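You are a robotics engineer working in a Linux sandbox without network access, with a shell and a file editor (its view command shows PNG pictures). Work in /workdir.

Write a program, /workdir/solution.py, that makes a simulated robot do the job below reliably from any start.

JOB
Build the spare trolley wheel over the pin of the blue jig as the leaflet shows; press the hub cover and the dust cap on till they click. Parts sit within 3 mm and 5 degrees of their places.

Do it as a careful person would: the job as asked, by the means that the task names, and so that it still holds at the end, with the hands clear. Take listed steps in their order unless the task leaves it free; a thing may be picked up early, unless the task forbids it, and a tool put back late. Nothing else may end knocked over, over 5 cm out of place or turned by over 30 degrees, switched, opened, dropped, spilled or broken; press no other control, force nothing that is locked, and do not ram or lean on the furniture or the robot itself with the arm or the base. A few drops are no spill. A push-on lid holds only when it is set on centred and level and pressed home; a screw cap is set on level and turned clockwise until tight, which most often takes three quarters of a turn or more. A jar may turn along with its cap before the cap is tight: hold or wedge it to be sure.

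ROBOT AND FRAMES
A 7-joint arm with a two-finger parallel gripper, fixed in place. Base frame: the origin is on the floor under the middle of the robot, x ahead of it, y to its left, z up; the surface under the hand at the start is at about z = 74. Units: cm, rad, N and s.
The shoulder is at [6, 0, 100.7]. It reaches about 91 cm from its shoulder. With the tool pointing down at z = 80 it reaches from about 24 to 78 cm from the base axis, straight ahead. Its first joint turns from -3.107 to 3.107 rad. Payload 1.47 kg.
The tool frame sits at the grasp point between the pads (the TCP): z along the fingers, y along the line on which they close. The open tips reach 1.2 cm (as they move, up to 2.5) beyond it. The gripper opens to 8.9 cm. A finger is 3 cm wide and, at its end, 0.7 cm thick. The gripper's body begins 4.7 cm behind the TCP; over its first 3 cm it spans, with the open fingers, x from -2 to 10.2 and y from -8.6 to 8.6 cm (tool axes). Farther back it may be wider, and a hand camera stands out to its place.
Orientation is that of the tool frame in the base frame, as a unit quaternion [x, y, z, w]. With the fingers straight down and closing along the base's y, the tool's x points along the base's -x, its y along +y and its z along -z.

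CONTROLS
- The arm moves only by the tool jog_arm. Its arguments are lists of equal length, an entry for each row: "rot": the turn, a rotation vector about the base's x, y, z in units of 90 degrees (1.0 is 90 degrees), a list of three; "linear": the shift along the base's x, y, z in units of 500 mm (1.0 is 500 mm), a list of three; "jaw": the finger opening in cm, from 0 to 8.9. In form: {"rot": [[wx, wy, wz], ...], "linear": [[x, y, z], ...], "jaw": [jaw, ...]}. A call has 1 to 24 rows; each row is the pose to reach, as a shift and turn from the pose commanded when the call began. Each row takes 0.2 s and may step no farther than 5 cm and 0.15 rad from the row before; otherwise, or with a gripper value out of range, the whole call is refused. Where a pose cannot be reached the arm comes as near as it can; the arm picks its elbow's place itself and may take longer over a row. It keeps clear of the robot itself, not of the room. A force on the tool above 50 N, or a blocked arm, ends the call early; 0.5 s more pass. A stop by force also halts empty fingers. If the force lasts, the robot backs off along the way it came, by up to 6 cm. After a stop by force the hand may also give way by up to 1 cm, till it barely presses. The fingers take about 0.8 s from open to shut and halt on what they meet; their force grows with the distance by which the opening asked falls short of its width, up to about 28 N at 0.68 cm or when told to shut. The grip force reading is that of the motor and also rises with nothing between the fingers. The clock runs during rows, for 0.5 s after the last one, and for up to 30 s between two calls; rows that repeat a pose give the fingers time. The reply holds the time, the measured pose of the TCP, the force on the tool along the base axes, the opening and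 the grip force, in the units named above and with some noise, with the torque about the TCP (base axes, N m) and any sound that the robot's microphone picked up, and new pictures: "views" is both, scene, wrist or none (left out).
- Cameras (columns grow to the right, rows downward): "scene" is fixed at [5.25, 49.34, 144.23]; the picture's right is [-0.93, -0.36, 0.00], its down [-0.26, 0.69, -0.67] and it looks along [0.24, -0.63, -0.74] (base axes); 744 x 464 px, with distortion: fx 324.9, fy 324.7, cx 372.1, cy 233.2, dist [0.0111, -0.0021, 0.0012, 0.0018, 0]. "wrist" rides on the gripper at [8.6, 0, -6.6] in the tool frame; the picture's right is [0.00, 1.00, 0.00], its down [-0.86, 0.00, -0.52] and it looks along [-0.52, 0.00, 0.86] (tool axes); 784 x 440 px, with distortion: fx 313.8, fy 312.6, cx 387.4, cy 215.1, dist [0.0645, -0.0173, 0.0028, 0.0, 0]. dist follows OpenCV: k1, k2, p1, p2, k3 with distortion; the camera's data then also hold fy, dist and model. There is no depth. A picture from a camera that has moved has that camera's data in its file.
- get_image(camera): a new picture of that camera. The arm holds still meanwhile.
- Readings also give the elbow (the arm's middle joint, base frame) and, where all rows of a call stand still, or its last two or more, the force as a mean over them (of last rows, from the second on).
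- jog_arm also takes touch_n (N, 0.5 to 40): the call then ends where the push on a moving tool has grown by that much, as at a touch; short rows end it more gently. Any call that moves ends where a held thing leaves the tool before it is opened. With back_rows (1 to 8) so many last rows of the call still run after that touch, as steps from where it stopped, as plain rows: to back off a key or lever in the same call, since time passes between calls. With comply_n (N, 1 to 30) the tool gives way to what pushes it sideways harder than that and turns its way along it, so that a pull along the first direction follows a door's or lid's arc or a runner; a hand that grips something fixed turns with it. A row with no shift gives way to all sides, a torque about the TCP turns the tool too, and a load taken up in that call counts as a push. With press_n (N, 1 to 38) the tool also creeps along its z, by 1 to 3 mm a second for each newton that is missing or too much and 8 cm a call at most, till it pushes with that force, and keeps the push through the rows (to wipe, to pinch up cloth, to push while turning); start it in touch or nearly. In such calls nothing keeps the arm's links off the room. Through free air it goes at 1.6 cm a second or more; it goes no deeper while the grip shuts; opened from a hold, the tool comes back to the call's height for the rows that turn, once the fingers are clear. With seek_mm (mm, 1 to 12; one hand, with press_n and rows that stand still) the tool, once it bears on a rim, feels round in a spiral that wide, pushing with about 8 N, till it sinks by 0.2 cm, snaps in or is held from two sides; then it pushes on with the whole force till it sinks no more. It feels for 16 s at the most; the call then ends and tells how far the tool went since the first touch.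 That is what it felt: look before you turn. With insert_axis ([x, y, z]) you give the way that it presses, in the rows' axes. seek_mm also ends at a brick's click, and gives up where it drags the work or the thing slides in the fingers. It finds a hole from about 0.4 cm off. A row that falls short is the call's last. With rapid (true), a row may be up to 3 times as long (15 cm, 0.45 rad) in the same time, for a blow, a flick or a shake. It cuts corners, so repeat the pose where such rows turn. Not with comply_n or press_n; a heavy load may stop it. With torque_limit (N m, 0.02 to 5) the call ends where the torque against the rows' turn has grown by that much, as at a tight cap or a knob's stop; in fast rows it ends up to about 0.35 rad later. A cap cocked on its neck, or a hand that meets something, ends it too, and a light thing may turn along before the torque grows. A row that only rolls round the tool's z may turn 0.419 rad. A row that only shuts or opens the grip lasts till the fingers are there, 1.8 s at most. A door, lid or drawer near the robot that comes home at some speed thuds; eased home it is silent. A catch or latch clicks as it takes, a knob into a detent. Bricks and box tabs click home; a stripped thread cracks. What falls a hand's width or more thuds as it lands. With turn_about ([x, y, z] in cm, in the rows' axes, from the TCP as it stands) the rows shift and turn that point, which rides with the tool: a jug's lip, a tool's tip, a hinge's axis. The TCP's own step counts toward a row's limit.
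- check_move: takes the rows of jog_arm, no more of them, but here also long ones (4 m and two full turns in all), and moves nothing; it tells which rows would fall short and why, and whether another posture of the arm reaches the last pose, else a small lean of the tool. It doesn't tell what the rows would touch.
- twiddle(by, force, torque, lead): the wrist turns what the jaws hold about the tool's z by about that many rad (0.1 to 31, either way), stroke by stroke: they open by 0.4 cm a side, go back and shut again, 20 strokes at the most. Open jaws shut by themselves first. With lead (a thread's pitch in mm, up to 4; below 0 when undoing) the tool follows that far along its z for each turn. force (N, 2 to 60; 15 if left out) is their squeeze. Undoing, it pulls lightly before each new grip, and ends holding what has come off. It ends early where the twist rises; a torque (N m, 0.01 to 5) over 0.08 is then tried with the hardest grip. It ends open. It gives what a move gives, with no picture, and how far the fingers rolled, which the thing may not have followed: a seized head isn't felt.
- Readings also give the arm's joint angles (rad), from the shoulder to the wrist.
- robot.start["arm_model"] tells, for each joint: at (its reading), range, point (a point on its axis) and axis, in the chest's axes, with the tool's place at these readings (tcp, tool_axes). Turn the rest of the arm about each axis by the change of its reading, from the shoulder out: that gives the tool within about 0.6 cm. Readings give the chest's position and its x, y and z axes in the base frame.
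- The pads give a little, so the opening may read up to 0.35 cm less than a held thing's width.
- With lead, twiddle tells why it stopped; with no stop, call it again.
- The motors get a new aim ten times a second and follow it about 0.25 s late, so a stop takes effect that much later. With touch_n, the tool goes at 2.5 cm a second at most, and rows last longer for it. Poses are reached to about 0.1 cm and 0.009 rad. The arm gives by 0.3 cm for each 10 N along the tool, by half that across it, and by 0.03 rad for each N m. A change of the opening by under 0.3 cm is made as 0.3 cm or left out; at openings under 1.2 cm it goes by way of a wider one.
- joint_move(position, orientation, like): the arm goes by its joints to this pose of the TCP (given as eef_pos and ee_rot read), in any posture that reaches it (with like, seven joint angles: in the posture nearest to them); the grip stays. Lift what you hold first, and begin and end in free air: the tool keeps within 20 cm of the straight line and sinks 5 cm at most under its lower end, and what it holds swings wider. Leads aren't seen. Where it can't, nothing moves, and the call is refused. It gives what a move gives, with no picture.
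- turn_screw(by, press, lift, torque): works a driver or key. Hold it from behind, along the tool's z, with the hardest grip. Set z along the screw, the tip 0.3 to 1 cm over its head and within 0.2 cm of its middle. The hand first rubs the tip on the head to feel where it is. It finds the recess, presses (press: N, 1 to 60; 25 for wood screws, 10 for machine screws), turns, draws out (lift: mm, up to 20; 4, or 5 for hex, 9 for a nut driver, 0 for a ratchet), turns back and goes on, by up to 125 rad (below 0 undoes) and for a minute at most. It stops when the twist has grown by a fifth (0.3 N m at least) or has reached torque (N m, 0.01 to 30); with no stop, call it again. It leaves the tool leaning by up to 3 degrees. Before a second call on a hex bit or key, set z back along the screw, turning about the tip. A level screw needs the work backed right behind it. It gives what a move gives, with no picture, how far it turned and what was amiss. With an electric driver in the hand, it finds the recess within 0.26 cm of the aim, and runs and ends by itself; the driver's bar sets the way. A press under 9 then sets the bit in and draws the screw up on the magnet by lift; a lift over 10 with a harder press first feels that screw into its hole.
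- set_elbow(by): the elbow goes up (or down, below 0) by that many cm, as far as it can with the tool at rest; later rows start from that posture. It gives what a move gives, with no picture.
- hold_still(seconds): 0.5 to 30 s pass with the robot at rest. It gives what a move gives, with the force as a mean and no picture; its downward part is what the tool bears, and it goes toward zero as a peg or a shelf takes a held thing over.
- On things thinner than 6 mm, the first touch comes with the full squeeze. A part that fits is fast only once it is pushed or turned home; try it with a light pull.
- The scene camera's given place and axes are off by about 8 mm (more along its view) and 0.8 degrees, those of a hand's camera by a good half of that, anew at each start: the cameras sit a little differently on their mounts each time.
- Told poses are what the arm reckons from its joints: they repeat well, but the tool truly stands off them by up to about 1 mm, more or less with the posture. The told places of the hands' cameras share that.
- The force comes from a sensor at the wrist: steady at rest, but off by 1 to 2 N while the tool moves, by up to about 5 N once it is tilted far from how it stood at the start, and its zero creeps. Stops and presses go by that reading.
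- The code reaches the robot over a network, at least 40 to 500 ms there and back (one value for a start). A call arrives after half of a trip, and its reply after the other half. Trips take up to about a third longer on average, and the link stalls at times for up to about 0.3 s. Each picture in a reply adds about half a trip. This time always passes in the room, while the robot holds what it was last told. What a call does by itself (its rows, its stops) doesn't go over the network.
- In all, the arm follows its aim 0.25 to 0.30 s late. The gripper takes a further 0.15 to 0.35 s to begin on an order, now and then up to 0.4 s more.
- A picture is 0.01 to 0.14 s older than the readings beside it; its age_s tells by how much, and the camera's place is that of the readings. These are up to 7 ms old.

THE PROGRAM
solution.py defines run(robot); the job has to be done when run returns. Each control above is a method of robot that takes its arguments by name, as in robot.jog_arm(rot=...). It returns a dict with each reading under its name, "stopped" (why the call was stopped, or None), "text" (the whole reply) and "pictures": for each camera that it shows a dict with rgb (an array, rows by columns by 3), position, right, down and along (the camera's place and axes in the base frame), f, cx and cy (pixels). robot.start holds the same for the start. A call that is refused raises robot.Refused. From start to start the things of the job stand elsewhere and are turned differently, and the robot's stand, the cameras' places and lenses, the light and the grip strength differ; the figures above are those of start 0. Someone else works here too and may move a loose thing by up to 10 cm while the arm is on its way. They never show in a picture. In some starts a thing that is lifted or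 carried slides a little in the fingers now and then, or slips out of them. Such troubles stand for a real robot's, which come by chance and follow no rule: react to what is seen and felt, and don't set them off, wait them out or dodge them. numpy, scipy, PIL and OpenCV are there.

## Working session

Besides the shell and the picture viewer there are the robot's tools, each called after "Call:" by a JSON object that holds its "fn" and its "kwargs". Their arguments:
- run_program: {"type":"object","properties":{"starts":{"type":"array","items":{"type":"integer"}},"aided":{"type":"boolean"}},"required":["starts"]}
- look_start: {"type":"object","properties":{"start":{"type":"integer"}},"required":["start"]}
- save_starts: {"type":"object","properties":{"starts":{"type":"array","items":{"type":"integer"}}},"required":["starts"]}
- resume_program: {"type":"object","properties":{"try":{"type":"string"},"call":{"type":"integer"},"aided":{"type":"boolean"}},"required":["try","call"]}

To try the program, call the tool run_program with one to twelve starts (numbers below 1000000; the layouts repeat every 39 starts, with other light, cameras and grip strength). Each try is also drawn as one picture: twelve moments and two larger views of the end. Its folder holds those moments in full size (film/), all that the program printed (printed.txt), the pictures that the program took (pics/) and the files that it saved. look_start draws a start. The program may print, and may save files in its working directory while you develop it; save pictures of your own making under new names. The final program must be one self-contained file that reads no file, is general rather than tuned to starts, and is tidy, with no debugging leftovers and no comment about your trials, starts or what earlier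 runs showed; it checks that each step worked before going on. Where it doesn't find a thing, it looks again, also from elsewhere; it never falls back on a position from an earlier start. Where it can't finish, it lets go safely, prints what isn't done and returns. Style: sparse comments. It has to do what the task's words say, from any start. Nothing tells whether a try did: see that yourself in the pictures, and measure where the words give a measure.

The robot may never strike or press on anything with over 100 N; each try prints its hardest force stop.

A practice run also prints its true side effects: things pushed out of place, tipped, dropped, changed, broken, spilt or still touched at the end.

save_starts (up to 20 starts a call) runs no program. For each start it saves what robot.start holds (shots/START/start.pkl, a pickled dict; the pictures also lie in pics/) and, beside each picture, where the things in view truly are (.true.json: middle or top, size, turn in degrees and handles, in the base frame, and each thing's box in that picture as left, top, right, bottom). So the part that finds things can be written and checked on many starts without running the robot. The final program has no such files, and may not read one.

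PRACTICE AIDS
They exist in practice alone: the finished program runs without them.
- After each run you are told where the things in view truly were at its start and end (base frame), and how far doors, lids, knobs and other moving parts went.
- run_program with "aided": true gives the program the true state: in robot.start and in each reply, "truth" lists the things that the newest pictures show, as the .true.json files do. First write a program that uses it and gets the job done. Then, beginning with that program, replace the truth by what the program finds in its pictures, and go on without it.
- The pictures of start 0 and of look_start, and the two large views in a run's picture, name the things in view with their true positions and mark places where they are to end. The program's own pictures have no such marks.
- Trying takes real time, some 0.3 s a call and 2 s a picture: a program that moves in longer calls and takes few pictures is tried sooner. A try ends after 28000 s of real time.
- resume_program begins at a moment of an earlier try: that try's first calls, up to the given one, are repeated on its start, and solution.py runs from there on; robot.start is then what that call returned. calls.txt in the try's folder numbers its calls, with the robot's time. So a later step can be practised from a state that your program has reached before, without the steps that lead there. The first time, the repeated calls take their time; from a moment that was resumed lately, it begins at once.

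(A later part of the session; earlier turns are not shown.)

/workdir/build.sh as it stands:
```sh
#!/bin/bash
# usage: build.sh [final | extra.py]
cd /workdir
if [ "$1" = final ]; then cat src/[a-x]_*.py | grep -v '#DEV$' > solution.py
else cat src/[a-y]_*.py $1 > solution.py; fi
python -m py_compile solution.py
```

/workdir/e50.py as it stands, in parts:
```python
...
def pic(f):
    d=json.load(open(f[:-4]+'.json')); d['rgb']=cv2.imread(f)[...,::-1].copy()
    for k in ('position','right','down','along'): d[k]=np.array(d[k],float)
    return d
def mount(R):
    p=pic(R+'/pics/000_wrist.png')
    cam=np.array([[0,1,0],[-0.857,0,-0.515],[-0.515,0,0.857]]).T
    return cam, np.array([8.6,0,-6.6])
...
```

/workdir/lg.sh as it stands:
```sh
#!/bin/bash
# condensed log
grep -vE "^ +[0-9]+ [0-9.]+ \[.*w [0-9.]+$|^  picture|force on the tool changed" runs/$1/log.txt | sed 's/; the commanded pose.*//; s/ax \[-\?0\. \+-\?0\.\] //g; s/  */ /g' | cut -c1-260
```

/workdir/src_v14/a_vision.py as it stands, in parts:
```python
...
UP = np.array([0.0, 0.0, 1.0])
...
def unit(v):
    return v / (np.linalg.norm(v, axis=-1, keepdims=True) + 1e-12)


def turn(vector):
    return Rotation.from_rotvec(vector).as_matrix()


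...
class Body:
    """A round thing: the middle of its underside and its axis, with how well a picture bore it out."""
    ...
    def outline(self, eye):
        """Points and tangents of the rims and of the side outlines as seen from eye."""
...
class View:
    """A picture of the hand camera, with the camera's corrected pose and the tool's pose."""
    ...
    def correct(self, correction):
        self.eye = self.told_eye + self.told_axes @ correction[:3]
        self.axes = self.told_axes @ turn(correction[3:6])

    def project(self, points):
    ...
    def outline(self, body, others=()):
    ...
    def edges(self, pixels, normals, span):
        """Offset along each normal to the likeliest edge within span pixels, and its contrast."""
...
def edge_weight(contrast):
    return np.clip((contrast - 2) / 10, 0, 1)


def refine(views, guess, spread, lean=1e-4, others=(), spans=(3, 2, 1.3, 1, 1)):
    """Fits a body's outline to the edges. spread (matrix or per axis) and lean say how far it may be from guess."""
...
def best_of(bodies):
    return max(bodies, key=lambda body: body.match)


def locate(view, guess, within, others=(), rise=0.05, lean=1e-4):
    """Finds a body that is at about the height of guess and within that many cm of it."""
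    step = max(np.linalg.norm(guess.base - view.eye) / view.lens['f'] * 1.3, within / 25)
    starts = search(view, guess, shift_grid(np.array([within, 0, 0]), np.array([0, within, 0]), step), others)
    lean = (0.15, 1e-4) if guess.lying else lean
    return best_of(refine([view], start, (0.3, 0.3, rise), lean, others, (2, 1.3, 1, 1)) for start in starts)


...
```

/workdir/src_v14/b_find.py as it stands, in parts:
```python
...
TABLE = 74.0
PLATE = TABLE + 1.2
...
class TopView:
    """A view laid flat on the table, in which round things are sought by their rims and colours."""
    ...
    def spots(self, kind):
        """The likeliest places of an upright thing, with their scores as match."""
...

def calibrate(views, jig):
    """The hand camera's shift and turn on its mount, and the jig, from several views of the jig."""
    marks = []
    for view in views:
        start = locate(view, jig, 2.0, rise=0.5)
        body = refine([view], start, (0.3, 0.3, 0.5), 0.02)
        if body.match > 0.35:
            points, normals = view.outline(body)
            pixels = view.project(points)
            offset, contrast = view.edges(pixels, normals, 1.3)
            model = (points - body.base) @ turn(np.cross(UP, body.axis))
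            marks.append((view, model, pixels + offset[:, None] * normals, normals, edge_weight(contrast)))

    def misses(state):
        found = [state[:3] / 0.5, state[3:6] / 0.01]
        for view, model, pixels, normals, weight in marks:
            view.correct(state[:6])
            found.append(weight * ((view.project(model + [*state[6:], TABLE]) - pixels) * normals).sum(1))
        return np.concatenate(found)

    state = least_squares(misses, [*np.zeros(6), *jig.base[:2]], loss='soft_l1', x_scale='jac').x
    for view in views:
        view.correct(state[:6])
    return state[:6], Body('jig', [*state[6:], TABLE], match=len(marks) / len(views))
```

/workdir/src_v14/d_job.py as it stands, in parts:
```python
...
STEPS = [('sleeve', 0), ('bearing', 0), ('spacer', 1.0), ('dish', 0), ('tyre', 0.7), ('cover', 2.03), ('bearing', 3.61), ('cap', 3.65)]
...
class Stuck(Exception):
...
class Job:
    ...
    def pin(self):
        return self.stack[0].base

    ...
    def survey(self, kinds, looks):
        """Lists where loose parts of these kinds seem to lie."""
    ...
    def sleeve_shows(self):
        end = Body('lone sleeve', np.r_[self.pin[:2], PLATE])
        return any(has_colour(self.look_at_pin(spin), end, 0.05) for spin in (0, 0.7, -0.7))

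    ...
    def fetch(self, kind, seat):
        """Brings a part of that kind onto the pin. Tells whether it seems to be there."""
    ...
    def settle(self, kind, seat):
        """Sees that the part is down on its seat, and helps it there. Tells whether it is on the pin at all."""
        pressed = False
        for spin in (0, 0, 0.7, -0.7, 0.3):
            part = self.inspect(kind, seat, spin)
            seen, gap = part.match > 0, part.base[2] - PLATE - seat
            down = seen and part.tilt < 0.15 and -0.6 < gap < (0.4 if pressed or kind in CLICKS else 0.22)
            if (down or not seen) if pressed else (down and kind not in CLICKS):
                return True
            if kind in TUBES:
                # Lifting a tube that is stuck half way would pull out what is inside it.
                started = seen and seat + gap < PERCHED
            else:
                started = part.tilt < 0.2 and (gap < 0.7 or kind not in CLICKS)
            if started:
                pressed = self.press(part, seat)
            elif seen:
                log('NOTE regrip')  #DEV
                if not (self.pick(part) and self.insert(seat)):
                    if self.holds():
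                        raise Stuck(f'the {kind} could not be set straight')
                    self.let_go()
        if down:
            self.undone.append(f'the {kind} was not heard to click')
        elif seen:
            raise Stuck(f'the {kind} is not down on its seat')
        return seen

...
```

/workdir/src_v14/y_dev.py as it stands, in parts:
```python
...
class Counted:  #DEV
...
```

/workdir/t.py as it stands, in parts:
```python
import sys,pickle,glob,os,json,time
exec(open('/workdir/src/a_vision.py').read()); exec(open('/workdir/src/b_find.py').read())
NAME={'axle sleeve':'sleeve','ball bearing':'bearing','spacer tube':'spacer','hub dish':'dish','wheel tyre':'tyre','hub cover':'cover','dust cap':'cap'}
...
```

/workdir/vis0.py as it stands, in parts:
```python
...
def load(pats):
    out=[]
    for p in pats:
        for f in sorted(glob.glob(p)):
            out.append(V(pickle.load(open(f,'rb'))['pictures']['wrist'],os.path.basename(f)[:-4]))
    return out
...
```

View /tmp/chk/a.png

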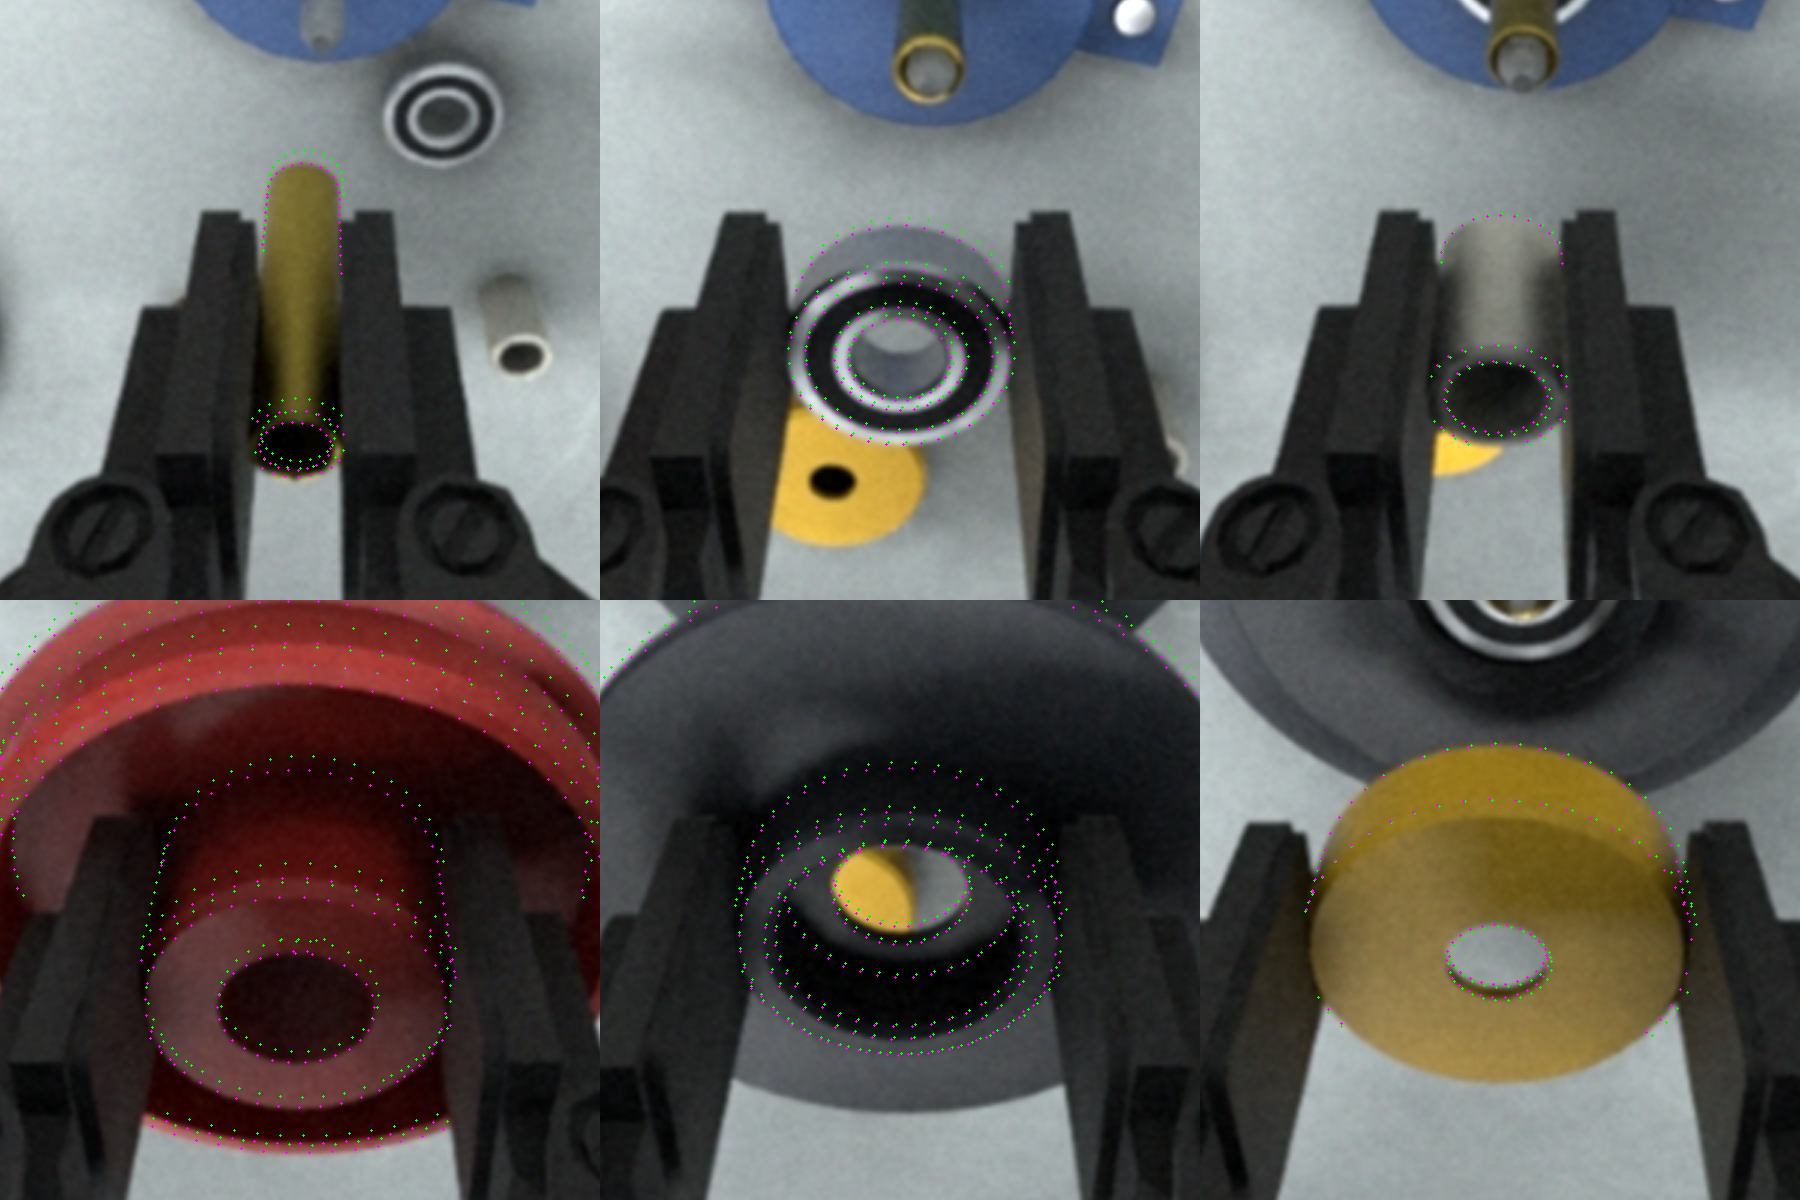

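```bash
cd /workdir && cat > e61.py <<'EOF'
from e50 import *
from multiprocessing import Pool
np.set_printoptions(precision=2,suppress=True,linewidth=200)
def views_of(R):
    fs=sorted(glob.glob(R+'/pics/*_wrist.png'))[1:14]; m=mount(R)
    V=[View(pic(f),m,np.zeros(6),8.9) for f in fs]
    i=[k for k,v in enumerate(V) if v.tool_axes[2,2]<-0.99][0]
    return V[i-1:i+7],TopView(V[i-2]).spots('jig')[0]
def one(R):
    V,j0=views_of(R)
    pre=[refine([v],locate(v,j0,2.0,rise=0.5),(0.3,0.3,0.5),0.02) for v in V]
    cor,jig=calibrate(V,j0)
    ms=[refine([v],jig,(1e-4,)*3,spans=(1,)).match for v in V]
    out=f'{R[5:]} {cor*[1,1,1,100,100,100]} {jig.base[:2]} {jig.match:.2f} pre {np.array([b.match for b in pre])} post {np.array(ms)}'
    if R.endswith('454'): out+='\n'+str(j0.base)+'\n'+str(np.array([b.base for b in pre]))
    return out
if __name__=='__main__':
    cv2.setNumThreads(1)
    for o in Pool(4).imap(one,sorted(glob.glob(sys.argv[1]))): print(o,flush=True)
EOF
nproc; OMP_NUM_THREADS=1 python e61.py 'runs/061*'
```

```text
2
061_start446 [ 0.69  0.06 -0.54 -0.02 -0.45 -0.18] [60.55  5.97] 1.00 pre [0.84 0.76 0.93 0.67 0.74 0.75 0.71 0.59] post [0.75 0.72 0.88 0.66 0.6  0.61 0.67 0.53]
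061_start447 [-0.23  0.23 -0.55 -0.13 -0.04 -0.4 ] [55.44 20.97] 1.00 pre [0.75 0.58 0.77 0.6  0.68 0.71 0.6  0.65] post [0.68 0.53 0.65 0.56 0.64 0.6  0.56 0.61]
061_start448 [-0.22  0.1  -1.03 -0.27  0.54 -0.56] [65.55 21.  ] 1.00 pre [0.74 0.65 0.51 0.4  0.4  0.37 0.38 0.39] post [0.59 0.6  0.47 0.33 0.42 0.35 0.38 0.44]
061_start449 [ 0.41  0.08  0.54 -0.36 -0.89 -0.34] [ 57.62 -35.05] 1.00 pre [0.73 0.65 0.81 0.54 0.68 0.69 0.54 0.61] post [0.59 0.65 0.7  0.52 0.65 0.51 0.45 0.48]
061_start450 [-0.08  0.22 -0.56 -0.17  0.49 -0.43] [55.47 21.07] 1.00 pre [0.76 0.65 0.88 0.41 0.68 0.72 0.4  0.7 ] post [0.71 0.66 0.83 0.47 0.52 0.66 0.4  0.58]
061_start451 [-0.39  0.2  -1.07  0.02 -0.32 -0.5 ] [60.5   5.92] 0.88 pre [0.73 0.75 0.93 0.67 0.39 0.69 0.34 0.56] post [0.64 0.72 0.86 0.63 0.57 0.68 0.52 0.58]
061_start452 [ 0.09 -0.41  0.37  0.32  0.49  0.15] [65.5  20.98] 1.00 pre [0.8  0.57 0.65 0.64 0.69 0.7  0.63 0.57] post [0.63 0.51 0.61 0.6  0.61 0.66 0.6  0.59]
061_start453 [ 0.15  0.05 -0.1   0.84  0.79 -0.39] [65.5  16.02] 1.00 pre [0.75 0.64 0.82 0.59 0.71 0.67 0.61 0.69] post [0.66 0.63 0.74 0.53 0.67 0.64 0.56 0.68]
061_start454 [ 0.12 -0.11 -1.07 -0.47 -0.59  0.34] [55.54 11.36] 0.88 pre [0.71 0.68 0.82 0.36 0.44 0.63 0.32 0.4 ] post [0.69 0.66 0.76 0.4  0.64 0.62 0.09 0.55]
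[55.92 11.42 74.  ]
[[55.7  11.23 73.23]
 [55.06 11.18 73.1 ]
 [54.96 11.26 73.06]
 [55.35 11.71 73.8 ]
 [55.26 10.97 73.98]
 [55.05 11.26 73.15]
 [55.12 10.67 74.28]
 [56.09 11.45 74.1 ]]
061_start455 [-0.06  0.61  0.55 -0.52  0.36 -0.13] [55.54 11.01] 1.00 pre [0.73 0.7  0.79 0.67 0.69 0.69 0.64 0.63] post [0.7  0.64 0.7  0.65 0.61 0.61 0.59 0.55]
061_start456 [ 0.15  0.14 -0.07  0.25 -0.34  0.07] [55.52 15.97] 1.00 pre [0.79 0.72 0.88 0.65 0.73 0.71 0.64 0.65] post [0.63 0.5  0.79 0.58 0.67 0.55 0.6  0.6 ]
061_start457 [ 0.18 -0.57 -0.97 -0.24  0.52 -0.08] [65.53  5.98] 1.00 pre [0.69 0.62 0.89 0.66 0.76 0.73 0.66 0.66] post [0.5  0.53 0.86 0.5  0.73 0.71 0.59 0.46]
```

```bash
cd /workdir && python - <<'EOF'
p='src/b_find.py'; s=open(p).read()
old=s[s.index("def calibrate("):]
new='''def jig_marks(view, jig, within, depths):
    """Points of the jig's outline, from its base, with the edges that show them in this view."""
    guesses = [Body('jig', jig.base + depth * unit(jig.base - view.eye)) for depth in depths]
    body = best_of(refine([view], locate(view, guess, within, rise=0.5), (0.3, 0.3, 0.5), 0.02) for guess in guesses)
    if body.match < 0.35:
        return None
    points, normals = view.outline(body)
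    pixels = view.project(points)
    offset, contrast = view.edges(pixels, normals, 1.3)
    model = (points - body.base) @ turn(np.cross(UP, body.axis))
    return view, model, pixels + offset[:, None] * normals, normals, edge_weight(contrast)


def calibrate(views, jig):
    """The hand camera's shift and turn on its mount, and the jig; its match is the share of the views that agree."""
    def misses(state, marks):
        found = [state[:3] / 0.5, state[3:6] / 0.01]
        for view, model, pixels, normals, weight in filter(None, marks):
            view.correct(state[:6])
            found.append(weight * ((view.project(model + [*state[6:], TABLE]) - pixels) * normals).sum(1))
        return np.concatenate(found)

    state = np.r_[np.zeros(6), jig.base[:2]]
    for within, depths in ((2.0, (-1.4, -0.7, 0, 0.7, 1.4)), (0.8, (0,)), (0.3, (0,))):
        marks = [jig_marks(view, jig, within, depths) for view in views]
        state = least_squares(misses, state, loss='soft_l1', x_scale='jac', args=(marks,)).x
        jig = Body('jig', [*state[6:], TABLE])
        for view in views:
            view.correct(state[:6])
    jig.match = np.mean([refine([view], jig, (0.01, 0.01, 0.01), spans=(1,)).match > 0.3 for view in views])
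    return state[:6], jig
'''
print(old[-300:])
open(p,'w').write(s.replace(old,new))
EOF
./build.sh final; cat > e61.py <<'EOF'
from e50 import *
import time, sol_v13
from multiprocessing import Pool
np.set_printoptions(precision=2,suppress=True,linewidth=200)
def views_of(R):
    fs=sorted(glob.glob(R+'/pics/*_wrist.png'))[1:14]; m=mount(R)
    V=[View(pic(f),m,np.zeros(6),8.9) for f in fs]
    i=[k for k,v in enumerate(V) if v.tool_axes[2,2]<-0.99][0]
    return V[i-1:i+7],TopView(V[i-2]).spots('jig')[0]
def one(R):
    try: V,j0=views_of(R)
    except Exception as e: return None
    post=lambda j: np.array([refine([v],j,(0.01,)*3,spans=(1,)).match for v in V])
    t=time.time(); cor,jig=calibrate(V,j0); t=time.time()-t; ms=post(jig)
    for v in V: v.correct(np.zeros(6))
    c0,jo=sol_v13.calibrate(V,j0); mo=post(jo)
    return R[5:],cor,jig.base,ms,c0,jo.base,mo,t
if __name__=='__main__':
    cv2.setNumThreads(1)
    Rs=sorted(r for a in sys.argv[1:] for r in glob.glob(a))
    res=[o for o in Pool(2).imap(one,Rs) if o]
    pickle.dump(res,open('/tmp/chk/cal.pkl','wb'))
    print(len(res),'time',np.mean([r[-1] for r in res]))
    print('min post new',np.sort([r[3].min() for r in res])[:10],'old',np.sort([r[6].min() for r in res])[:10])
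    for r in sorted(res,key=lambda r:-np.linalg.norm(r[2]-r[5]))[:8]: print(r[0],r[1][:3],r[2][:2],r[3].min().round(2),'| old',r[4][:3],r[5][:2],r[6].min().round(2))
    for k in (2,5):
        e=np.array([(r[k][:2]-[0.5,1]+2.5)%5-2.5 for r in res]); e=np.linalg.norm(e,axis=1); e=e[e<0.45]; print(len(e),np.sqrt((e**2).mean()),np.sort(e)[-6:])
EOF
OMP_NUM_THREADS=1 timeout 570 python e61.py 'runs/061*' 'runs/055*' 'runs/054*' 'runs/050*' 'runs/049*'
```

```text
ls) * normals).sum(1))
        return np.concatenate(found)

    state = least_squares(misses, [*np.zeros(6), *jig.base[:2]], loss='soft_l1', x_scale='jac').x
    for view in views:
        view.correct(state[:6])
    return state[:6], Body('jig', [*state[6:], TABLE], match=len(marks) / len(views))

60 time 5.226249082883199
min post new [0.29 0.29 0.4  0.4  0.41 0.43 0.44 0.44 0.45 0.46] old [0.09 0.13 0.27 0.29 0.33 0.35 0.35 0.35 0.36 0.4 ]
061_start454 [ 0.38  0.04 -0.99] [55.41 11.07] 0.57 | old [ 0.12 -0.11 -1.07] [55.54 11.36] 0.09
055_start443 [ 0.26 -0.19 -0.68] [55.62 21.04] 0.6 | old [ 0.23 -0.19 -0.68] [55.6  21.09] 0.35
061_start448 [-0.23  0.32 -1.28] [65.53 21.04] 0.59 | old [-0.22  0.1  -1.03] [65.55 21.  ] 0.36
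061_start450 [-0.1   0.25 -0.59] [55.45 21.11] 0.63 | old [-0.08  0.22 -0.56] [55.47 21.07] 0.45
049_start402 [-0.13 -0.43  1.41] [55.56 11.03] 0.63 | old [-0.13 -0.37  1.3 ] [55.56 11.07] 0.13
054_start433 [0.02 0.19 1.64] [55.43 26.04] 0.45 | old [0.   0.24 1.62] [55.42 26.07] 0.35
049_start411 [ 0.52 -0.15 -0.79] [55.49 21.04] 0.54 | old [ 0.51 -0.19 -0.81] [55.5  21.06] 0.59
050_start417 [ 0.51  0.18 -1.06] [55.47 16.06] 0.56 | old [ 0.51  0.15 -1.04] [55.48 16.04] 0.48
58 0.07485227468996764 [0.12 0.13 0.13 0.16 0.17 0.22]
58 0.0878408882986729 [0.13 0.13 0.16 0.17 0.22 0.36]
```

```bash
cd /workdir && python -c "
import pickle,numpy as np
np.set_printoptions(precision=2,suppress=True,linewidth=200)
res=pickle.load(open('/tmp/chk/cal.pkl','rb'))
for r in sorted(res,key=lambda r:r[3].min())[:5]: print(r[0],r[1][:3],r[2][:2],r[3])
err=lambda r: np.linalg.norm((r[2][:2]-[0.5,1]+2.5)%5-2.5)
for r in sorted(res,key=lambda r:-err(r))[:6]: print(r[0],r[1][:3],r[2][:2],r[3])
"; OMP_NUM_THREADS=1 timeout 570 python e61.py 'runs/047*' 'runs/040*' 'runs/037*' 'runs/03[0-6]*' 
```

```text
049_start405 [ 0.44 -0.8  -0.49] [55.51 26.06] [0.57 0.67 0.77 0.54 0.62 0.67 0.61 0.29]
054_start431 [ 0.09 -0.17  1.18] [65.45  6.1 ] [0.29 0.44 0.53 0.5  0.66 0.57 0.48 0.56]
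054_start429 [-0.02 -0.2   1.11] [60.55 21.07] [0.4  0.66 0.64 0.65 0.71 0.69 0.64 0.69]
050_start423 [-0.14 -0.03  0.76] [60.54 16.02] [0.4  0.62 0.8  0.64 0.57 0.62 0.57 0.51]
055_start438 [-0.45 -0.26  0.2 ] [65.57 10.93] [0.45 0.56 0.64 0.41 0.65 0.59 0.47 0.62]
061_start449 [0.42 0.07 0.56] [ 57.61 -35.04] [0.65 0.65 0.76 0.58 0.64 0.66 0.48 0.52]
049_start410 [ 0.02  0.25 -0.  ] [ 57.57 -34.96] [0.66 0.5  0.78 0.59 0.71 0.71 0.5  0.6 ]
055_start440 [ 0.32 -0.42  0.14] [70.51 16.22] [0.66 0.58 0.71 0.5  0.7  0.62 0.66 0.56]
050_start418 [-0.25 -0.3  -0.1 ] [65.54  5.84] [0.57 0.65 0.86 0.63 0.69 0.69 0.66 0.67]
054_start418 [-0.26 -0.31 -0.11] [65.54  5.84] [0.61 0.59 0.87 0.6  0.72 0.71 0.65 0.65]
049_start404 [-0.02 -0.03  0.02] [55.54 21.12] [0.57 0.54 0.63 0.6  0.71 0.71 0.66 0.62]
24 time 5.007922967274983
min post new [0.17 0.22 0.37 0.41 0.43 0.43 0.43 0.44 0.5  0.51] old [0.17 0.22 0.28 0.3  0.37 0.41 0.42 0.43 0.43 0.49]
047_start322 [ 0.3   0.57 -0.92] [60.54 11.02] 0.43 | old [ 0.25  0.57 -0.92] [60.56 11.06] 0.28
047_start323 [ 0.2   0.19 -0.44] [70.51 15.93] 0.44 | old [ 0.2   0.21 -0.43] [70.49 15.92] 0.37
037_start269 [ 0.23 -0.8   0.45] [55.52 15.93] 0.6 | old [ 0.24 -0.8   0.43] [55.54 15.93] 0.55
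047_start318 [-0.   -0.07  0.97] [60.49 16.03] 0.51 | old [-0.   -0.06  0.95] [60.51 16.03] 0.41
040_start305 [ 0.24  0.35 -0.47] [55.54 21.1 ] 0.54 | old [ 0.25  0.34 -0.47] [55.55 21.1 ] 0.51
037_start266 [-0.36  0.52 -0.56] [55.49 21.09] 0.58 | old [-0.37  0.49 -0.53] [55.5  21.08] 0.5
037_start249 [0.45 0.4  0.92] [55.5  26.04] 0.66 | old [0.45 0.41 0.91] [55.5  26.05] 0.61
037_start279 [ 0.07 -0.09  0.73] [60.52 16.07] 0.53 | old [ 0.08 -0.09  0.73] [60.52 16.07] 0.52
24 0.056923365590890236 [0.08 0.08 0.09 0.09 0.09 0.11]
24 0.05965428090946325 [0.08 0.08 0.08 0.09 0.09 0.11]
```

```bash
cd /workdir && python -c "
import pickle,numpy as np
np.set_printoptions(precision=2,suppress=True,linewidth=200)
res=pickle.load(open('/tmp/chk/cal.pkl','rb'))
for r in sorted(res,key=lambda r:r[3].min())[:3]: print(r[0],r[1][:3],r[2][:2],r[3])
"; sed -n 1,175p src/b_find.py
```

```text
040_start302 [-0.21 -0.12  0.43] [55.51 26.05] [0.32 0.56 0.64 0.56 0.52 0.17 0.44 0.5 ]
040_start303 [-0.08  0.08 -0.47] [60.51 11.08] [0.47 0.67 0.84 0.37 0.69 0.68 0.3  0.22]
037_start250 [0.09 0.01 0.91] [55.47 25.98] [0.46 0.62 0.5  0.41 0.37 0.51 0.52 0.6 ]


SHOULDER = np.array([6.0, 0.0, 100.7])
TABLE = 74.0
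PLATE = TABLE + 1.2
GRID = 0.14
# Mean and spread of log(R/G), log(B/G) and log(G), taken against the table.
COLOURS = {'table': ((0, 0.01, -0.1), (0.07, 0.08, 0.4)), 'blue': ((-0.35, 0.42, -0.5), (0.2, 0.2, 0.5)),
           'wood': ((0.29, -0.32, -0.35), (0.1, 0.15, 0.5)), 'hole': ((0.1, -0.2, -2.0), (0.3, 0.5, 0.7)),
           'white': ((0.03, -0.03, 0.3), (0.07, 0.08, 0.45)), 'grey': ((0, 0.03, -0.65), (0.1, 0.1, 0.45)),
           'steel': ((0.01, 0.02, 0), (0.1, 0.1, 0.5)), 'red': ((0.9, -0.05, -0.8), (0.35, 0.2, 0.6)),
           'yellow': ((0.25, -1, 0.1), (0.15, 0.4, 0.45)), 'brass': ((0.17, -0.8, 0), (0.12, 0.35, 0.7))}
# What shows from above: rims (radius, height) and coloured rings (radius, height, colour).
RIMS = {'jig': [(3.59, 1.12)], 'sleeve': [(0.45, 5.05)], 'bearing': [(1.55, 1), (1.3, 1), (0.9, 1), (0.66, 1)],
        'spacer': [(0.9, 2.55), (0.64, 2.55)], 'dish': [(4.5, 1.9), (4.09, 2), (1.95, 3), (0.97, 3)],
        'tyre': [(6.25, 1.3), (4.56, 2.3)], 'cover': [(4.94, 1.5), (2.2, 2.5), (1.64, 2.5)], 'cap': [(2.53, 1.2), (0.66, 1.3)],
        'upturned dish': [(4.95, 2.5), (1.64, 3)], 'upturned cover': [(4.94, 1.3), (4.1, 2.6)], 'upturned cap': [(2.53, 1.3)],
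        'lone sleeve': [(0.45, 5.05)]}
RINGS = {'jig': [(1.6, 1.2, 'blue'), (3, 1.2, 'blue')],
         'sleeve': [(1.9, 0, 'wood'), (0.15, 5.05, 'hole'), (4.3, -1.2, 'table')],
         'bearing': [(1.1, 1, 'grey'), (1.45, 1, 'steel'), (0.78, 1, 'steel'), (2.6, 0, 'table')],
         'spacer': [(0.77, 2.57, 'white'), (2.4, 0, 'table')],
         'dish': [(3.2, 1.4, 'red'), (1.45, 3, 'red')],
         'tyre': [(5.3, 2.4, 'grey'), (2.5, 0, 'table')],
         'cover': [(3, 1.58, 'grey'), (4.2, 1.58, 'grey')],
         'cap': [(1.6, 1.3, 'yellow'), (3.8, 0, 'table')],
         'upturned dish': [(3.5, 2.5, 'red')],
         'upturned cover': [(3, 1.4, 'grey')],
         'upturned cap': [(1.6, 0.7, 'yellow'), (3.8, 0, 'table')],
         'lone sleeve': [(0.52, 5.05, 'brass'), (0.15, 5.05, 'hole'), (1.2, 5.05, 'table')]}
TUBES = {'sleeve': 'brass', 'spacer': 'white'}
# Things that a fallen tube may come to rest on, with the height of their flat face.
LEDGE = {'jig': 1.2, 'cover': 1.58, 'dish': 0.7}


def ring_kernel(radius, stretch):
    """A ring, drawn out into an oval by plus and minus stretch (x + iy), and its edges' doubled directions."""
    n = int(radius + abs(stretch) + 3)
    z = np.arange(-n, n + 1)[:, None] + 1j * np.arange(-n, n + 1)
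    if stretch:
        z = z - stretch * np.clip((z / stretch).real, -1, 1)
    ring = np.exp(-0.5 * ((abs(z) - radius) / 0.8) ** 2)
    return (ring / ring.sum()).astype(np.float32), np.exp(-2j * np.angle(z)).astype(np.complex64)


def likeness(colour, name):
    mean, spread = np.float32(COLOURS[name])
    return np.exp(-0.5 * (((colour - mean) / spread) ** 2).sum(-1))


class TopView:
    """A view laid flat on the table, in which round things are sought by their rims and colours."""

    def __init__(self, view):
        self.eye = view.eye
        coarse = np.dstack(np.meshgrid(np.arange(10, 105.), np.arange(-85, 85.), [TABLE], indexing='ij'))
        inside = coarse[view.shows(coarse) & (np.linalg.norm(coarse - view.eye, axis=-1) < 1.7 * (view.eye[2] - TABLE))]
        self.corner = inside.min(0)[:2] - 1
        counts = ((inside.max(0)[:2] + 1 - self.corner) / GRID / 4).astype(int) * 4
        points = np.dstack(np.meshgrid(*[c + GRID * np.arange(n) for c, n in zip(self.corner, counts)], [TABLE], indexing='ij'))
        pixels = view.project(points)
        self.points = points[..., :2]
        self.valid = view.shows(points[2::4, 2::4], 0.15).repeat(4, 0).repeat(4, 1).astype(np.float32)
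        tone = view.sample(view.tone, pixels)
        slope = ((cv2.Sobel(tone, -1, 0, 1) + 1j * cv2.Sobel(tone, -1, 1, 0)) ** 2).sum(-1) / 64
        self.grain = self.valid * slope / (abs(slope) + 1e-6) * edge_weight(np.sqrt(abs(slope)))
        self.colour = view.colour(view.sample(view.rgb, pixels))

    def ring_mean(self, plane, radius, height, stretch=0):
        zoom = (self.eye[2] - TABLE) / (self.eye[2] - height)
        ring, phase = ring_kernel(radius * zoom / GRID, stretch * zoom / GRID)
        total = fftconvolve(plane, ring * phase if np.iscomplexobj(plane) else ring, 'same').real
        mean = np.maximum(total, 0) / np.maximum(cv2.filter2D(self.valid, -1, ring), 0.7)
        foot = (self.eye[1::-1] - self.corner[::-1]) / GRID
        return cv2.warpAffine(mean.astype(np.float32), np.c_[zoom * np.eye(2), foot * (1 - zoom)], plane.shape[::-1],
                              flags=cv2.WARP_INVERSE_MAP | cv2.INTER_LINEAR)

    def room(self, part):
        """For each point, the distance to anything but bare table and that part."""
        busy = (abs(self.grain) > 0.35) | (likeness(self.colour, 'table') < 0.03)
        busy = cv2.blur(busy.astype(np.float32), (5, 5)) > 0.4
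        rays = part.outline(self.eye)[0] - self.eye
        shadow = (self.eye + rays * (TABLE - self.eye[2]) / rays[:, 2:])[:, :2]
        own = cv2.fillConvexPoly(np.zeros(busy.shape, np.uint8), cv2.convexHull(np.int32((shadow - self.corner)[:, ::-1] / GRID)), 1)
        bare = (~busy | (cv2.dilate(own, np.ones((13, 13))) > 0)) & (self.valid > 0)
        return cv2.distanceTransform(np.pad(np.uint8(bare), 1), cv2.DIST_L2, 5)[1:-1, 1:-1] * GRID

    def leaflets(self, pin):
        """Points on the leaflets, which slant up and back from long straight edges that face the robot and the pin."""
        neutral = cv2.erode(self.valid, np.ones((21, 21))) * (cv2.blur(self.colour[..., 0], (21, 21)) < 0.12)
        lines = cv2.createLineSegmentDetector(0, 0.5).detect(np.uint8(np.clip(128 + 150 * self.colour[..., 2], 0, 255)))[0]
        for ends in () if lines is None else lines.reshape(-1, 2, 2):
            a, b = (np.r_[self.corner + GRID * end[::-1], TABLE] for end in ends)
            way, length = unit(b - a), flat_distance(a, b)
            back = np.cross(UP, way)
            facing = back @ unit(a + b - 2 * SHOULDER) > 0.55 and back @ (a - pin) > RADIUS['tyre']
            if length > 20 and facing and View.sample(neutral, np.linspace(*ends)).mean() > 0.6:
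                for height in range(22):
                    yield from np.linspace(a - way / 2, b + way / 2, int(length)) + height * (UP + 0.73 * back)

    def peaks(self, score, count):
        for _ in range(count):
            best = np.unravel_index(score.argmax(), score.shape)
            yield best, float(score[best])
            score = score * (np.linalg.norm(self.points - self.points[best], axis=-1) > 2.6)

    def spots(self, kind):
        """The likeliest places of an upright thing, with their scores as match."""
        level = PLATE if kind == 'sleeve' else TABLE
        rings = [self.ring_mean(self.valid * likeness(self.colour, name), r, level + h) for r, h, name in RINGS[kind]]
        score = np.prod(rings, 0) ** (1 / len(rings)) * np.mean([self.ring_mean(self.grain, r, level + h) for r, h in RIMS[kind]], 0)
        if kind == 'spacer':
            # The inner ring of a bearing looks much the same.
            score *= 1 - self.ring_mean(self.grain, 1.42, level + 2.5) ** 2
            for bearing in self.spots('bearing'):
                score *= (bearing.match < 0.45) | (np.linalg.norm(self.points - bearing.base[:2], axis=-1) > 2.2)
        return [Body(kind, [*self.points[best], level], match=match) for best, match in self.peaks(score, 3)]

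    def lying_spots(self, kind, ledges):
        """The same for a tube that has fallen on its side."""
        radius, half = RADIUS[kind], HEIGHT[kind] / 2
        shade = lambda name: self.valid * likeness(self.colour, name)
        near = lambda body: np.linalg.norm(self.points - body.base[:2], axis=-1) < 8
        own = shade(TUBES[kind])
        ground = np.max([shade('table'), shade('wood'), *(shade(RINGS[body.kind][0][2]) * near(body) for body in ledges)], 0)
        ways, scores = np.exp(1j * np.pi * np.arange(16) / 16), []
        for way in ways:
            mean = lambda plane, r: self.ring_mean(plane, r, TABLE + radius, way * (half - 0.8 * radius))
            scores.append(mean(self.grain, radius) * np.sqrt(mean(own, 0.4 * radius) * mean(ground, radius + 0.6)))
        found = []
        for best, match in self.peaks(np.max(scores, 0), 3):
            way = ways[np.argmax([score[best] for score in scores])]
            axis = np.array([way.real, way.imag, 0])
            middle = np.r_[self.points[best], TABLE + radius]
            shift = self.ledge_shift(middle, ledges)
            found.append(Body(kind, middle + shift - half * axis, axis, match - (0.05 if shift.any() else 0.22)))
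        return found

    def ledge_shift(self, point, ledges):
        """How much nearer the camera a tube's point is where the tube rests on one of these, not on the table."""
        for body in ledges:
            shift = (self.eye - point) * LEDGE[body.kind] / (self.eye - point)[2]
            if flat_distance(point + shift, body.base) < RADIUS[body.kind]:
                return shift
        return np.zeros(3)


def has_colour(view, body, least=0.03):
    radius, height, name = RINGS[body.kind][0]
    a, b = cross_axes(body.axis)
    t = np.linspace(0, 2 * np.pi, 24)[:, None]
    ring = body.base + height * body.axis + radius * (np.cos(t) * a + np.sin(t) * b)
    return likeness(view.colour(view.sample(view.rgb, view.project(ring))), name).mean() > least


def uncovered(view, part, stack):
    """How clearly those edges of the stack show that the part would hide."""
    points, normals = map(np.vstack, zip(*(view.outline(body, stack) for body in stack)))
    pixels, own = view.project(points), view.project(view.outline(part, stack)[0])
    hidden = part.hides(points, view.eye) & (np.linalg.norm(pixels[:, None] - own, axis=-1) > 3).all(1)
    if hidden.sum() < 5:
        return 0.0
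    offset, contrast = view.edges(pixels[hidden], normals[hidden], 1.3)
    return np.mean(edge_weight(contrast) * np.exp(-0.5 * offset ** 2))


def locate_dropped(views, kind, near):
    """Finds a flat part that fell near that point and may lean on something or lie on top of it."""
    radius, starts = RADIUS[kind], []
    shifts = shift_grid(np.array([8.0, 0, 0]), np.array([0, 8.0, 0]), 0.18)
    for tilt in np.arange(0, 1.1, 0.18):
        count = int(1 + 22 * np.sin(tilt))
        for angle in np.arange(count) * 2 * np.pi / count:
            axis = turn(UP * angle) @ [np.sin(tilt), 0, np.cos(tilt)]
            for lift in (0, 2.5) if tilt < 0.6 else (0,):
```

```bash
cd /workdir && sed -n 165,192p src/b_find.py; cat > x17.py <<'EOF'


def run(robot):
    robot = Counted(robot)
    robot.start = dict(robot.start, pictures=robot.get_image(camera='wrist')['pictures'])
    job = Job(robot); job.arm.swung = True
    job.arm.correction = np.array([0.38, 0.04, -0.99, -0.00585, -0.00585, 0.0035])
    job.stack = [Body('jig', [55.41, 11.07, 74.0], match=1)]
    for kind, seat in STEPS[:7]:
        job.stack.append(Body(kind, np.r_[job.pin[:2], PLATE + seat]))
    job.survey(['cap'], ((0.25, 57), (-0.25, 57)))
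    kind, seat = STEPS[7]
    print(job.settle(kind, seat)); job.tries = 1
    while not (job.fetch(kind, seat) and job.settle(kind, seat)) and job.tries < 5:
        job.tries += 1
    print(job.tries, job.undone, job.sleeve_shows())
EOF
python - <<'EOF'
p='/workdir/src/d_job.py'; s=open(p).read()
a='''            raise Stuck(f'the {kind} is not down on its seat')
'''
assert s.count(a)==1
s=s.replace(a,a+'''        self.fall = self.pin
''')
open(p,'w').write(s)
EOF
./build.sh x17.py
```

```text
def locate_dropped(views, kind, near):
    """Finds a flat part that fell near that point and may lean on something or lie on top of it."""
    radius, starts = RADIUS[kind], []
    shifts = shift_grid(np.array([8.0, 0, 0]), np.array([0, 8.0, 0]), 0.18)
    for tilt in np.arange(0, 1.1, 0.18):
        count = int(1 + 22 * np.sin(tilt))
        for angle in np.arange(count) * 2 * np.pi / count:
            axis = turn(UP * angle) @ [np.sin(tilt), 0, np.cos(tilt)]
            for lift in (0, 2.5) if tilt < 0.6 else (0,):
                starts += search(views[0], Body(kind, near + UP * (lift + radius * np.sin(tilt)), axis), shifts, count=2)
    starts.sort(key=lambda body: -body.match * (0.1 + has_colour(views[0], body)))
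    along = lambda body: np.arange(-2, 2, 0.1)[:, None] * unit(views[0].eye - body.middle)
    found = [refine(views, search(views[1], body, along(body), count=1)[0], (0.3, 0.3, 0.3), 0.1) for body in starts[:40]]
    found = [body for body in sorted(found, key=lambda body: -body.match) if has_colour(views[0], body)]
    return best_of([Body(kind, near)] + [refine(views, body, (0.3, 0.3, 0.3), 0.1) for body in found[:5]])


def either_way(part, find):
    """The part as it was found, or upturned if that fits about as well: an upturned part shows more edges."""
    other = find(UPTURNED[part.kind]) if part.kind in UPTURNED else part
    return other if other.match > 0.83 * part.match else part


def jig_marks(view, jig, within, depths):
    """Points of the jig's outline, from its base, with the edges that show them in this view."""
    guesses = [Body('jig', jig.base + depth * unit(jig.base - view.eye)) for depth in depths]
```

Call:
{"fn": "resume_program", "kwargs": {"try": "061_start454", "call": 585, "aided": true}}

```text
start 454: the program ran to its end; ended at 1181 s after 48 calls; force stops 0; side effects: none; picture: runs/062_start454/film.png
truly, at the start (base frame, cm): axle sleeve middle [68.7, -5.3, 77.7], turned -70.0 degrees; ball bearing middle [51.0, 6.8, 74.5], turned -81.0 degrees; spacer tube middle [44.7, 2.8, 75.3], turned 171.0 degrees; hub dish middle [57.6, 27.2, 75.5], turned 42.0 degrees; wheel tyre middle [39.0, 23.9, 75.2], turned 18.0 degrees; ball bearing middle [56.8, -14.1, 74.5], turned -60.0 degrees; hub cover middle [55.6, -4.7, 75.3], turned 173.0 degrees; dust cap middle [40.9, 10.5, 74.6], turned 53.0 degrees; cable carton middle [44.5, -20.8, 74.8], turned -93.0 degrees; ink carton middle [31.0, -20.6, 74.9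], turned -86.0 degrees; flat brown box left back ear middle [47.0, -28.8, 74.1], turned to 0.0 degrees (shut 90.0, open 0.0); flat brown box left side middle [37.8, -28.8, 74.1], turned to 0.0 degrees (shut 90.0, open 0.0); flat brown box left lid wing middle [56.0, -29.9, 74.1], turned to 0.0 degrees (shut 90.0, open 0.0); flat brown box left front ear middle [28.6, -28.8, 74.1], turned to -0.0 degrees (shut 90.0, open 0.0); peg block middle [68.7, -5.3, 75.3], turned -70.0 degrees; flat brown box back wall middle [47.0, -41.0, 74.1], turned to -0.0 degrees (shut 90.0, open 0.0)
truly, at the end (base frame, cm): axle sleeve middle [55.5, 11.0, 77.8], turned -43.0 degrees; wheel tyre middle [55.4, 11.0, 77.1], turned -5.0 degrees; hub cover middle [55.4, 11.0, 78.5], turned 129.0 degrees; dust cap middle [55.4, 11.0, 79.6], turned 17.0 degrees; peg block middle [68.7, -4.9, 75.3], turned -70.0 degrees; wheel leaflet middle [86.2, 14.7, 87.3], turned -93.0 degrees; retaining ring middle [55.2, 43.0, 74.6], turned 90.0 degrees; thumb nut middle [62.2, 43.2, 74.8], turned 90.0 degrees; retaining ring middle [48.0, 43.3, 74.6], turned 90.0 degrees; cable carton middle [44.5, -20.8, 74.8], turned -93.0 degrees; thumb nut middle [69.0, 42.8, 74.8], turned 90.0 degrees; retaining ring middle [54.8, 50.3, 74.6], turned 90.0 degrees; ink carton middle [31.0, -20.6, 74.9], turned -86.0 degrees; retaining ring middle [62.0, 50.4, 74.6], turned 90.0 degrees; retaining ring middle [47.5, 50.5, 74.6], turned 90.0 degrees; flat brown box left back ear middle [47.0, -28.8, 74.1], turned to 0.0 degrees (shut 90.0, open 0.0)
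truly, parts that move: flat brown box left back ear turns from 90 (shut) to 0 (open) degrees: 0 at the start, 0 to 0 on the way, 0 at the end; flat brown box left side turns from 90 (shut) to 0 (open) degrees: 0 at the start, 0 to 0 on the way, 0 at the end; flat brown box left lid wing turns from 90 (shut) to 0 (open) degrees: 0 at the start, 0 to 0 on the way, 0 at the end; flat brown box left front ear turns from 90 (shut) to 0 (open) degrees: -0 at the start, -0 to -0 on the way, -0 at the end; flat brown box back wall turns from 90 (shut) to 0 (open) degrees: -0 at the start, -0 to -0 on the way, -0 at the end; flat brown box lid flap turns from 90 (shut) to 0 (open) degrees: 0 at the start, 0 to 0 on the way, 0 at the end; flat brown box lid turns from 90 (shut) to 0 (open) degrees: -0 at the start, -0 to -0 on the way, -0 at the end
False
1 [] True
```

```bash
cd /workdir && ./lg.sh 062_start454 | cut -c1-200
```

```text
 1 1080.8 [55.45 11.55 86.33] F [ 0. 0.4 -0.5] w 8.88 taken
loose cap [84. 16.] 0.21;
inspect cap [55.41 11.07 80.67] ax [ 0.3 -0.3] m 0.11 level 5.47 unc 0.13 ('TRUE', ([56.9, 10.7, 80.2], 19, -17.0))
inspect cap [55.42 11.06 80.73] ax [-0.7 0.3] m 0.09 level 5.53 unc 0.14 ('TRUE', ([56.9, 10.7, 80.2], 19, -17.0))
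inspect cap [55.41 11.07 80.8 ] ax [ 0.5 -0.6] m 0.12 level 5.6 unc 0.27 ('TRUE', ([56.9, 10.7, 80.2], 19, -17.0))
inspect cap [55.39 11.07 80.68] ax [ 0.5 -0.9] m 0.12 level 5.48 unc 0.12 ('TRUE', ([56.9, 10.7, 80.2], 19, -17.0))
inspect cap [55.4 11.07 80.66] ax [0.6 1.1] m 0.12 level 5.46 unc 0.23 ('TRUE', ([56.9, 10.7, 80.2], 19, -17.0))
STEP cap 1
dropped cap [56.59 10.72 79.52] ax [17.4 -2.6] m 0.68 [56.79 10.69 80.15] 18 ('TRUE', ([56.9, 10.7, 80.2], 19, -17.0))
hover cap [56.59 10.75 79.57] ax [18.7 -2.4] m 0.68 lean -0.15 ('TRUE', ([56.9, 10.7, 80.2], 19, -17.0))
sight cap [51.94 10.31 83.02] ax [-0.2 -0.1] m 0.00 | cap [51.96 10.28 83. ] ax [-0.7 0.5] m 0.61 [51.95 10.29 83.66] ('TRUE', ([52.0, 10.3, 83.7], 1, 18.0))
lowered to 4.36
inspect cap [55.45 11.01 78.99] ax [0.5 0.3] m 0.84 level 3.79 unc 0.07 ('TRUE', ([55.5, 11.0, 79.7], 0, 17.0))
 44 1176.6 [55.41 11.09 82.66] F [-5.93 -1.44 21.89] w 2.43 heard: snap
pressed True 3.65 [-5.93 -1.44 21.89]
inspect cap [55.39 11.01 78.99] ax [0.2 0.1] m 0.83 level 3.79 unc 0.08 ('TRUE', ([55.4, 11.0, 79.6], 0, 17.0))
```

```bash
cd /workdir && cat > /tmp/chk/story.py <<'EOF'
"""One letter a picture: O overview, R look-round after a fall, I at the pin, S sight, c close/hover; numbers: long runs of calls."""
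import sys, glob, json, os, re, numpy as np
for R in sorted(r for a in sys.argv[1:] for r in glob.glob('/workdir/runs/'+a)):
    fs=sorted(glob.glob(R+'/pics/*_wrist.json'))[1:]
    calls=[int(l.split()[0]) for l in open(R+'/calls.txt') if 'get_image' in l]
    cam=np.array([[0,1,0],[-0.857,0,-0.515],[-0.515,0,0.857]]).T
    T=[]
    for f in fs:
        d=json.load(open(f)); A=np.array([d['right'],d['down'],d['along']]).T@cam.T
        T.append((np.array(d['position'])-A@[8.6,0,-6.6],A))
    pin=np.median([p[:2] for p,A in T[9:] if abs(p[2]-87)<0.2 and A[2,2]<-0.999],0)
    s=''
    for k in range(9,len(T)):
        p,A=T[k]; gap=calls[k]-calls[k-1]; d=np.linalg.norm(p[:2]-pin)
        if gap>16: s+=str(gap)
        s+='O' if p[2]>104 else 'R' if abs(p[2]-92)<0.3 and abs(A[2,2]+0.878)<0.02 else 'I' if d<0.6 and abs(p[2]-87)<0.2 else 'S' if gap>=6 and p[2]>84.5 and d<9 and T[k-1][0][2]<86 else 'c'
    print(R[-3:],re.sub(r'I(?=[cOR])','I ',s))
EOF
python /tmp/chk/story.py '061*' '055*'
```

```text
434 OOccSII ccSI36II ccSII OOccSII OOccSII ccRRcOOccSIII ccSI20II ccSIII
435 OOccSII ccOOccSII ccSII OOccSII OOccSII ccSIII ccSII ccSIII
436 OOccSII ccSII ccSII OOccSII OOccSII ccSIII ccSI21II ccSIII
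437 OOccSII ccSII ccS25II OOccSII OOcccSII ccSIII ccSI18II ccSIII
438 OOccSII ccSII ccOOccS25II OOccSII OOccSII ccRRcSIII ccSI20II ccSIII
439 OOccSI cccOOccc
440 OOccSII ccSI44II ccSII OOccSII OOccSII ccSIII ccSI30I22II ccSIII
441 OOccSII ccS19II ccSII OOccSII OOccSII ccRRcSIII ccSI17II ccSIII
442 OOccS28II ccSII ccSII OOccSII OOccOOccSII ccOOccSIII ccSI22II ccSIII
443 OOccSII ccSI40II ccSII OOccSII OOccSII ccSIII ccSI20II ccSIII
444 OOccSII ccSII ccSII OOccOOccSII OOccSII ccSIII ccSI18II ccSIII
445 OOccSII ccSI38II ccSII OOccOOccSII OOccSII ccSIII ccSI19II ccSIII
446 OOccSII ccS19II ccS27II OOccOOccSII OOccSII ccSIII ccS22I23II ccSIII
447 OOccSII ccS17II ccS25II OOccOOccSII OOOOccSII ccSIII ccOOccSI24II ccSIII
448 cOOccS35II ccSI35II ccS25II OOccSII OOccOOccSII ccSIII ccS19I21II ccSIII
449 cOOccSII ccSII ccSII OOccOOccSII OOccSII ccSIII ccSII ccSIII
450 OOccSII ccSII ccSccSII OOccRRcSII OOccOOccSII ccSIII ccSII ccSIII
451 OOccSII ccSII ccS26II OOccSII OOccSII ccSIII ccSII ccSIII
452 OOccSII ccOOccSI46II ccSII OOccSII OOccSII ccSIII ccSI19II ccSIII
453 OOccS22II ccS21II ccSII OOccSII OOccOOccSII ccSIII ccSII ccSIII
454 OOccS35II ccSII ccS36II OOccSccRRcSccRRcSII OOccRRcSII ccSccSccSccRRcSIII ccS22I21II ccSccSccSccSI23I24cccOOcOOOccOO
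455 OOccS19II ccSI32II ccSII OOccOOccSII OOccSII ccSIII ccSI27II ccRRcSIII
456 OOccSII ccSI30II ccSII OOccSII OOccSII ccSIII ccSII ccSIII
457 OOccSII ccSII ccSII OOccSII OOccOOccSII ccSIII ccSI22II ccSIII
```

```bash
cd /workdir && ./build.sh final && cp -r src src_v15 && grep -c DEV solution.py; python -m pyflakes solution.py 2>&1 | head
```

```text
0
python3.13: No module named pyflakes
```

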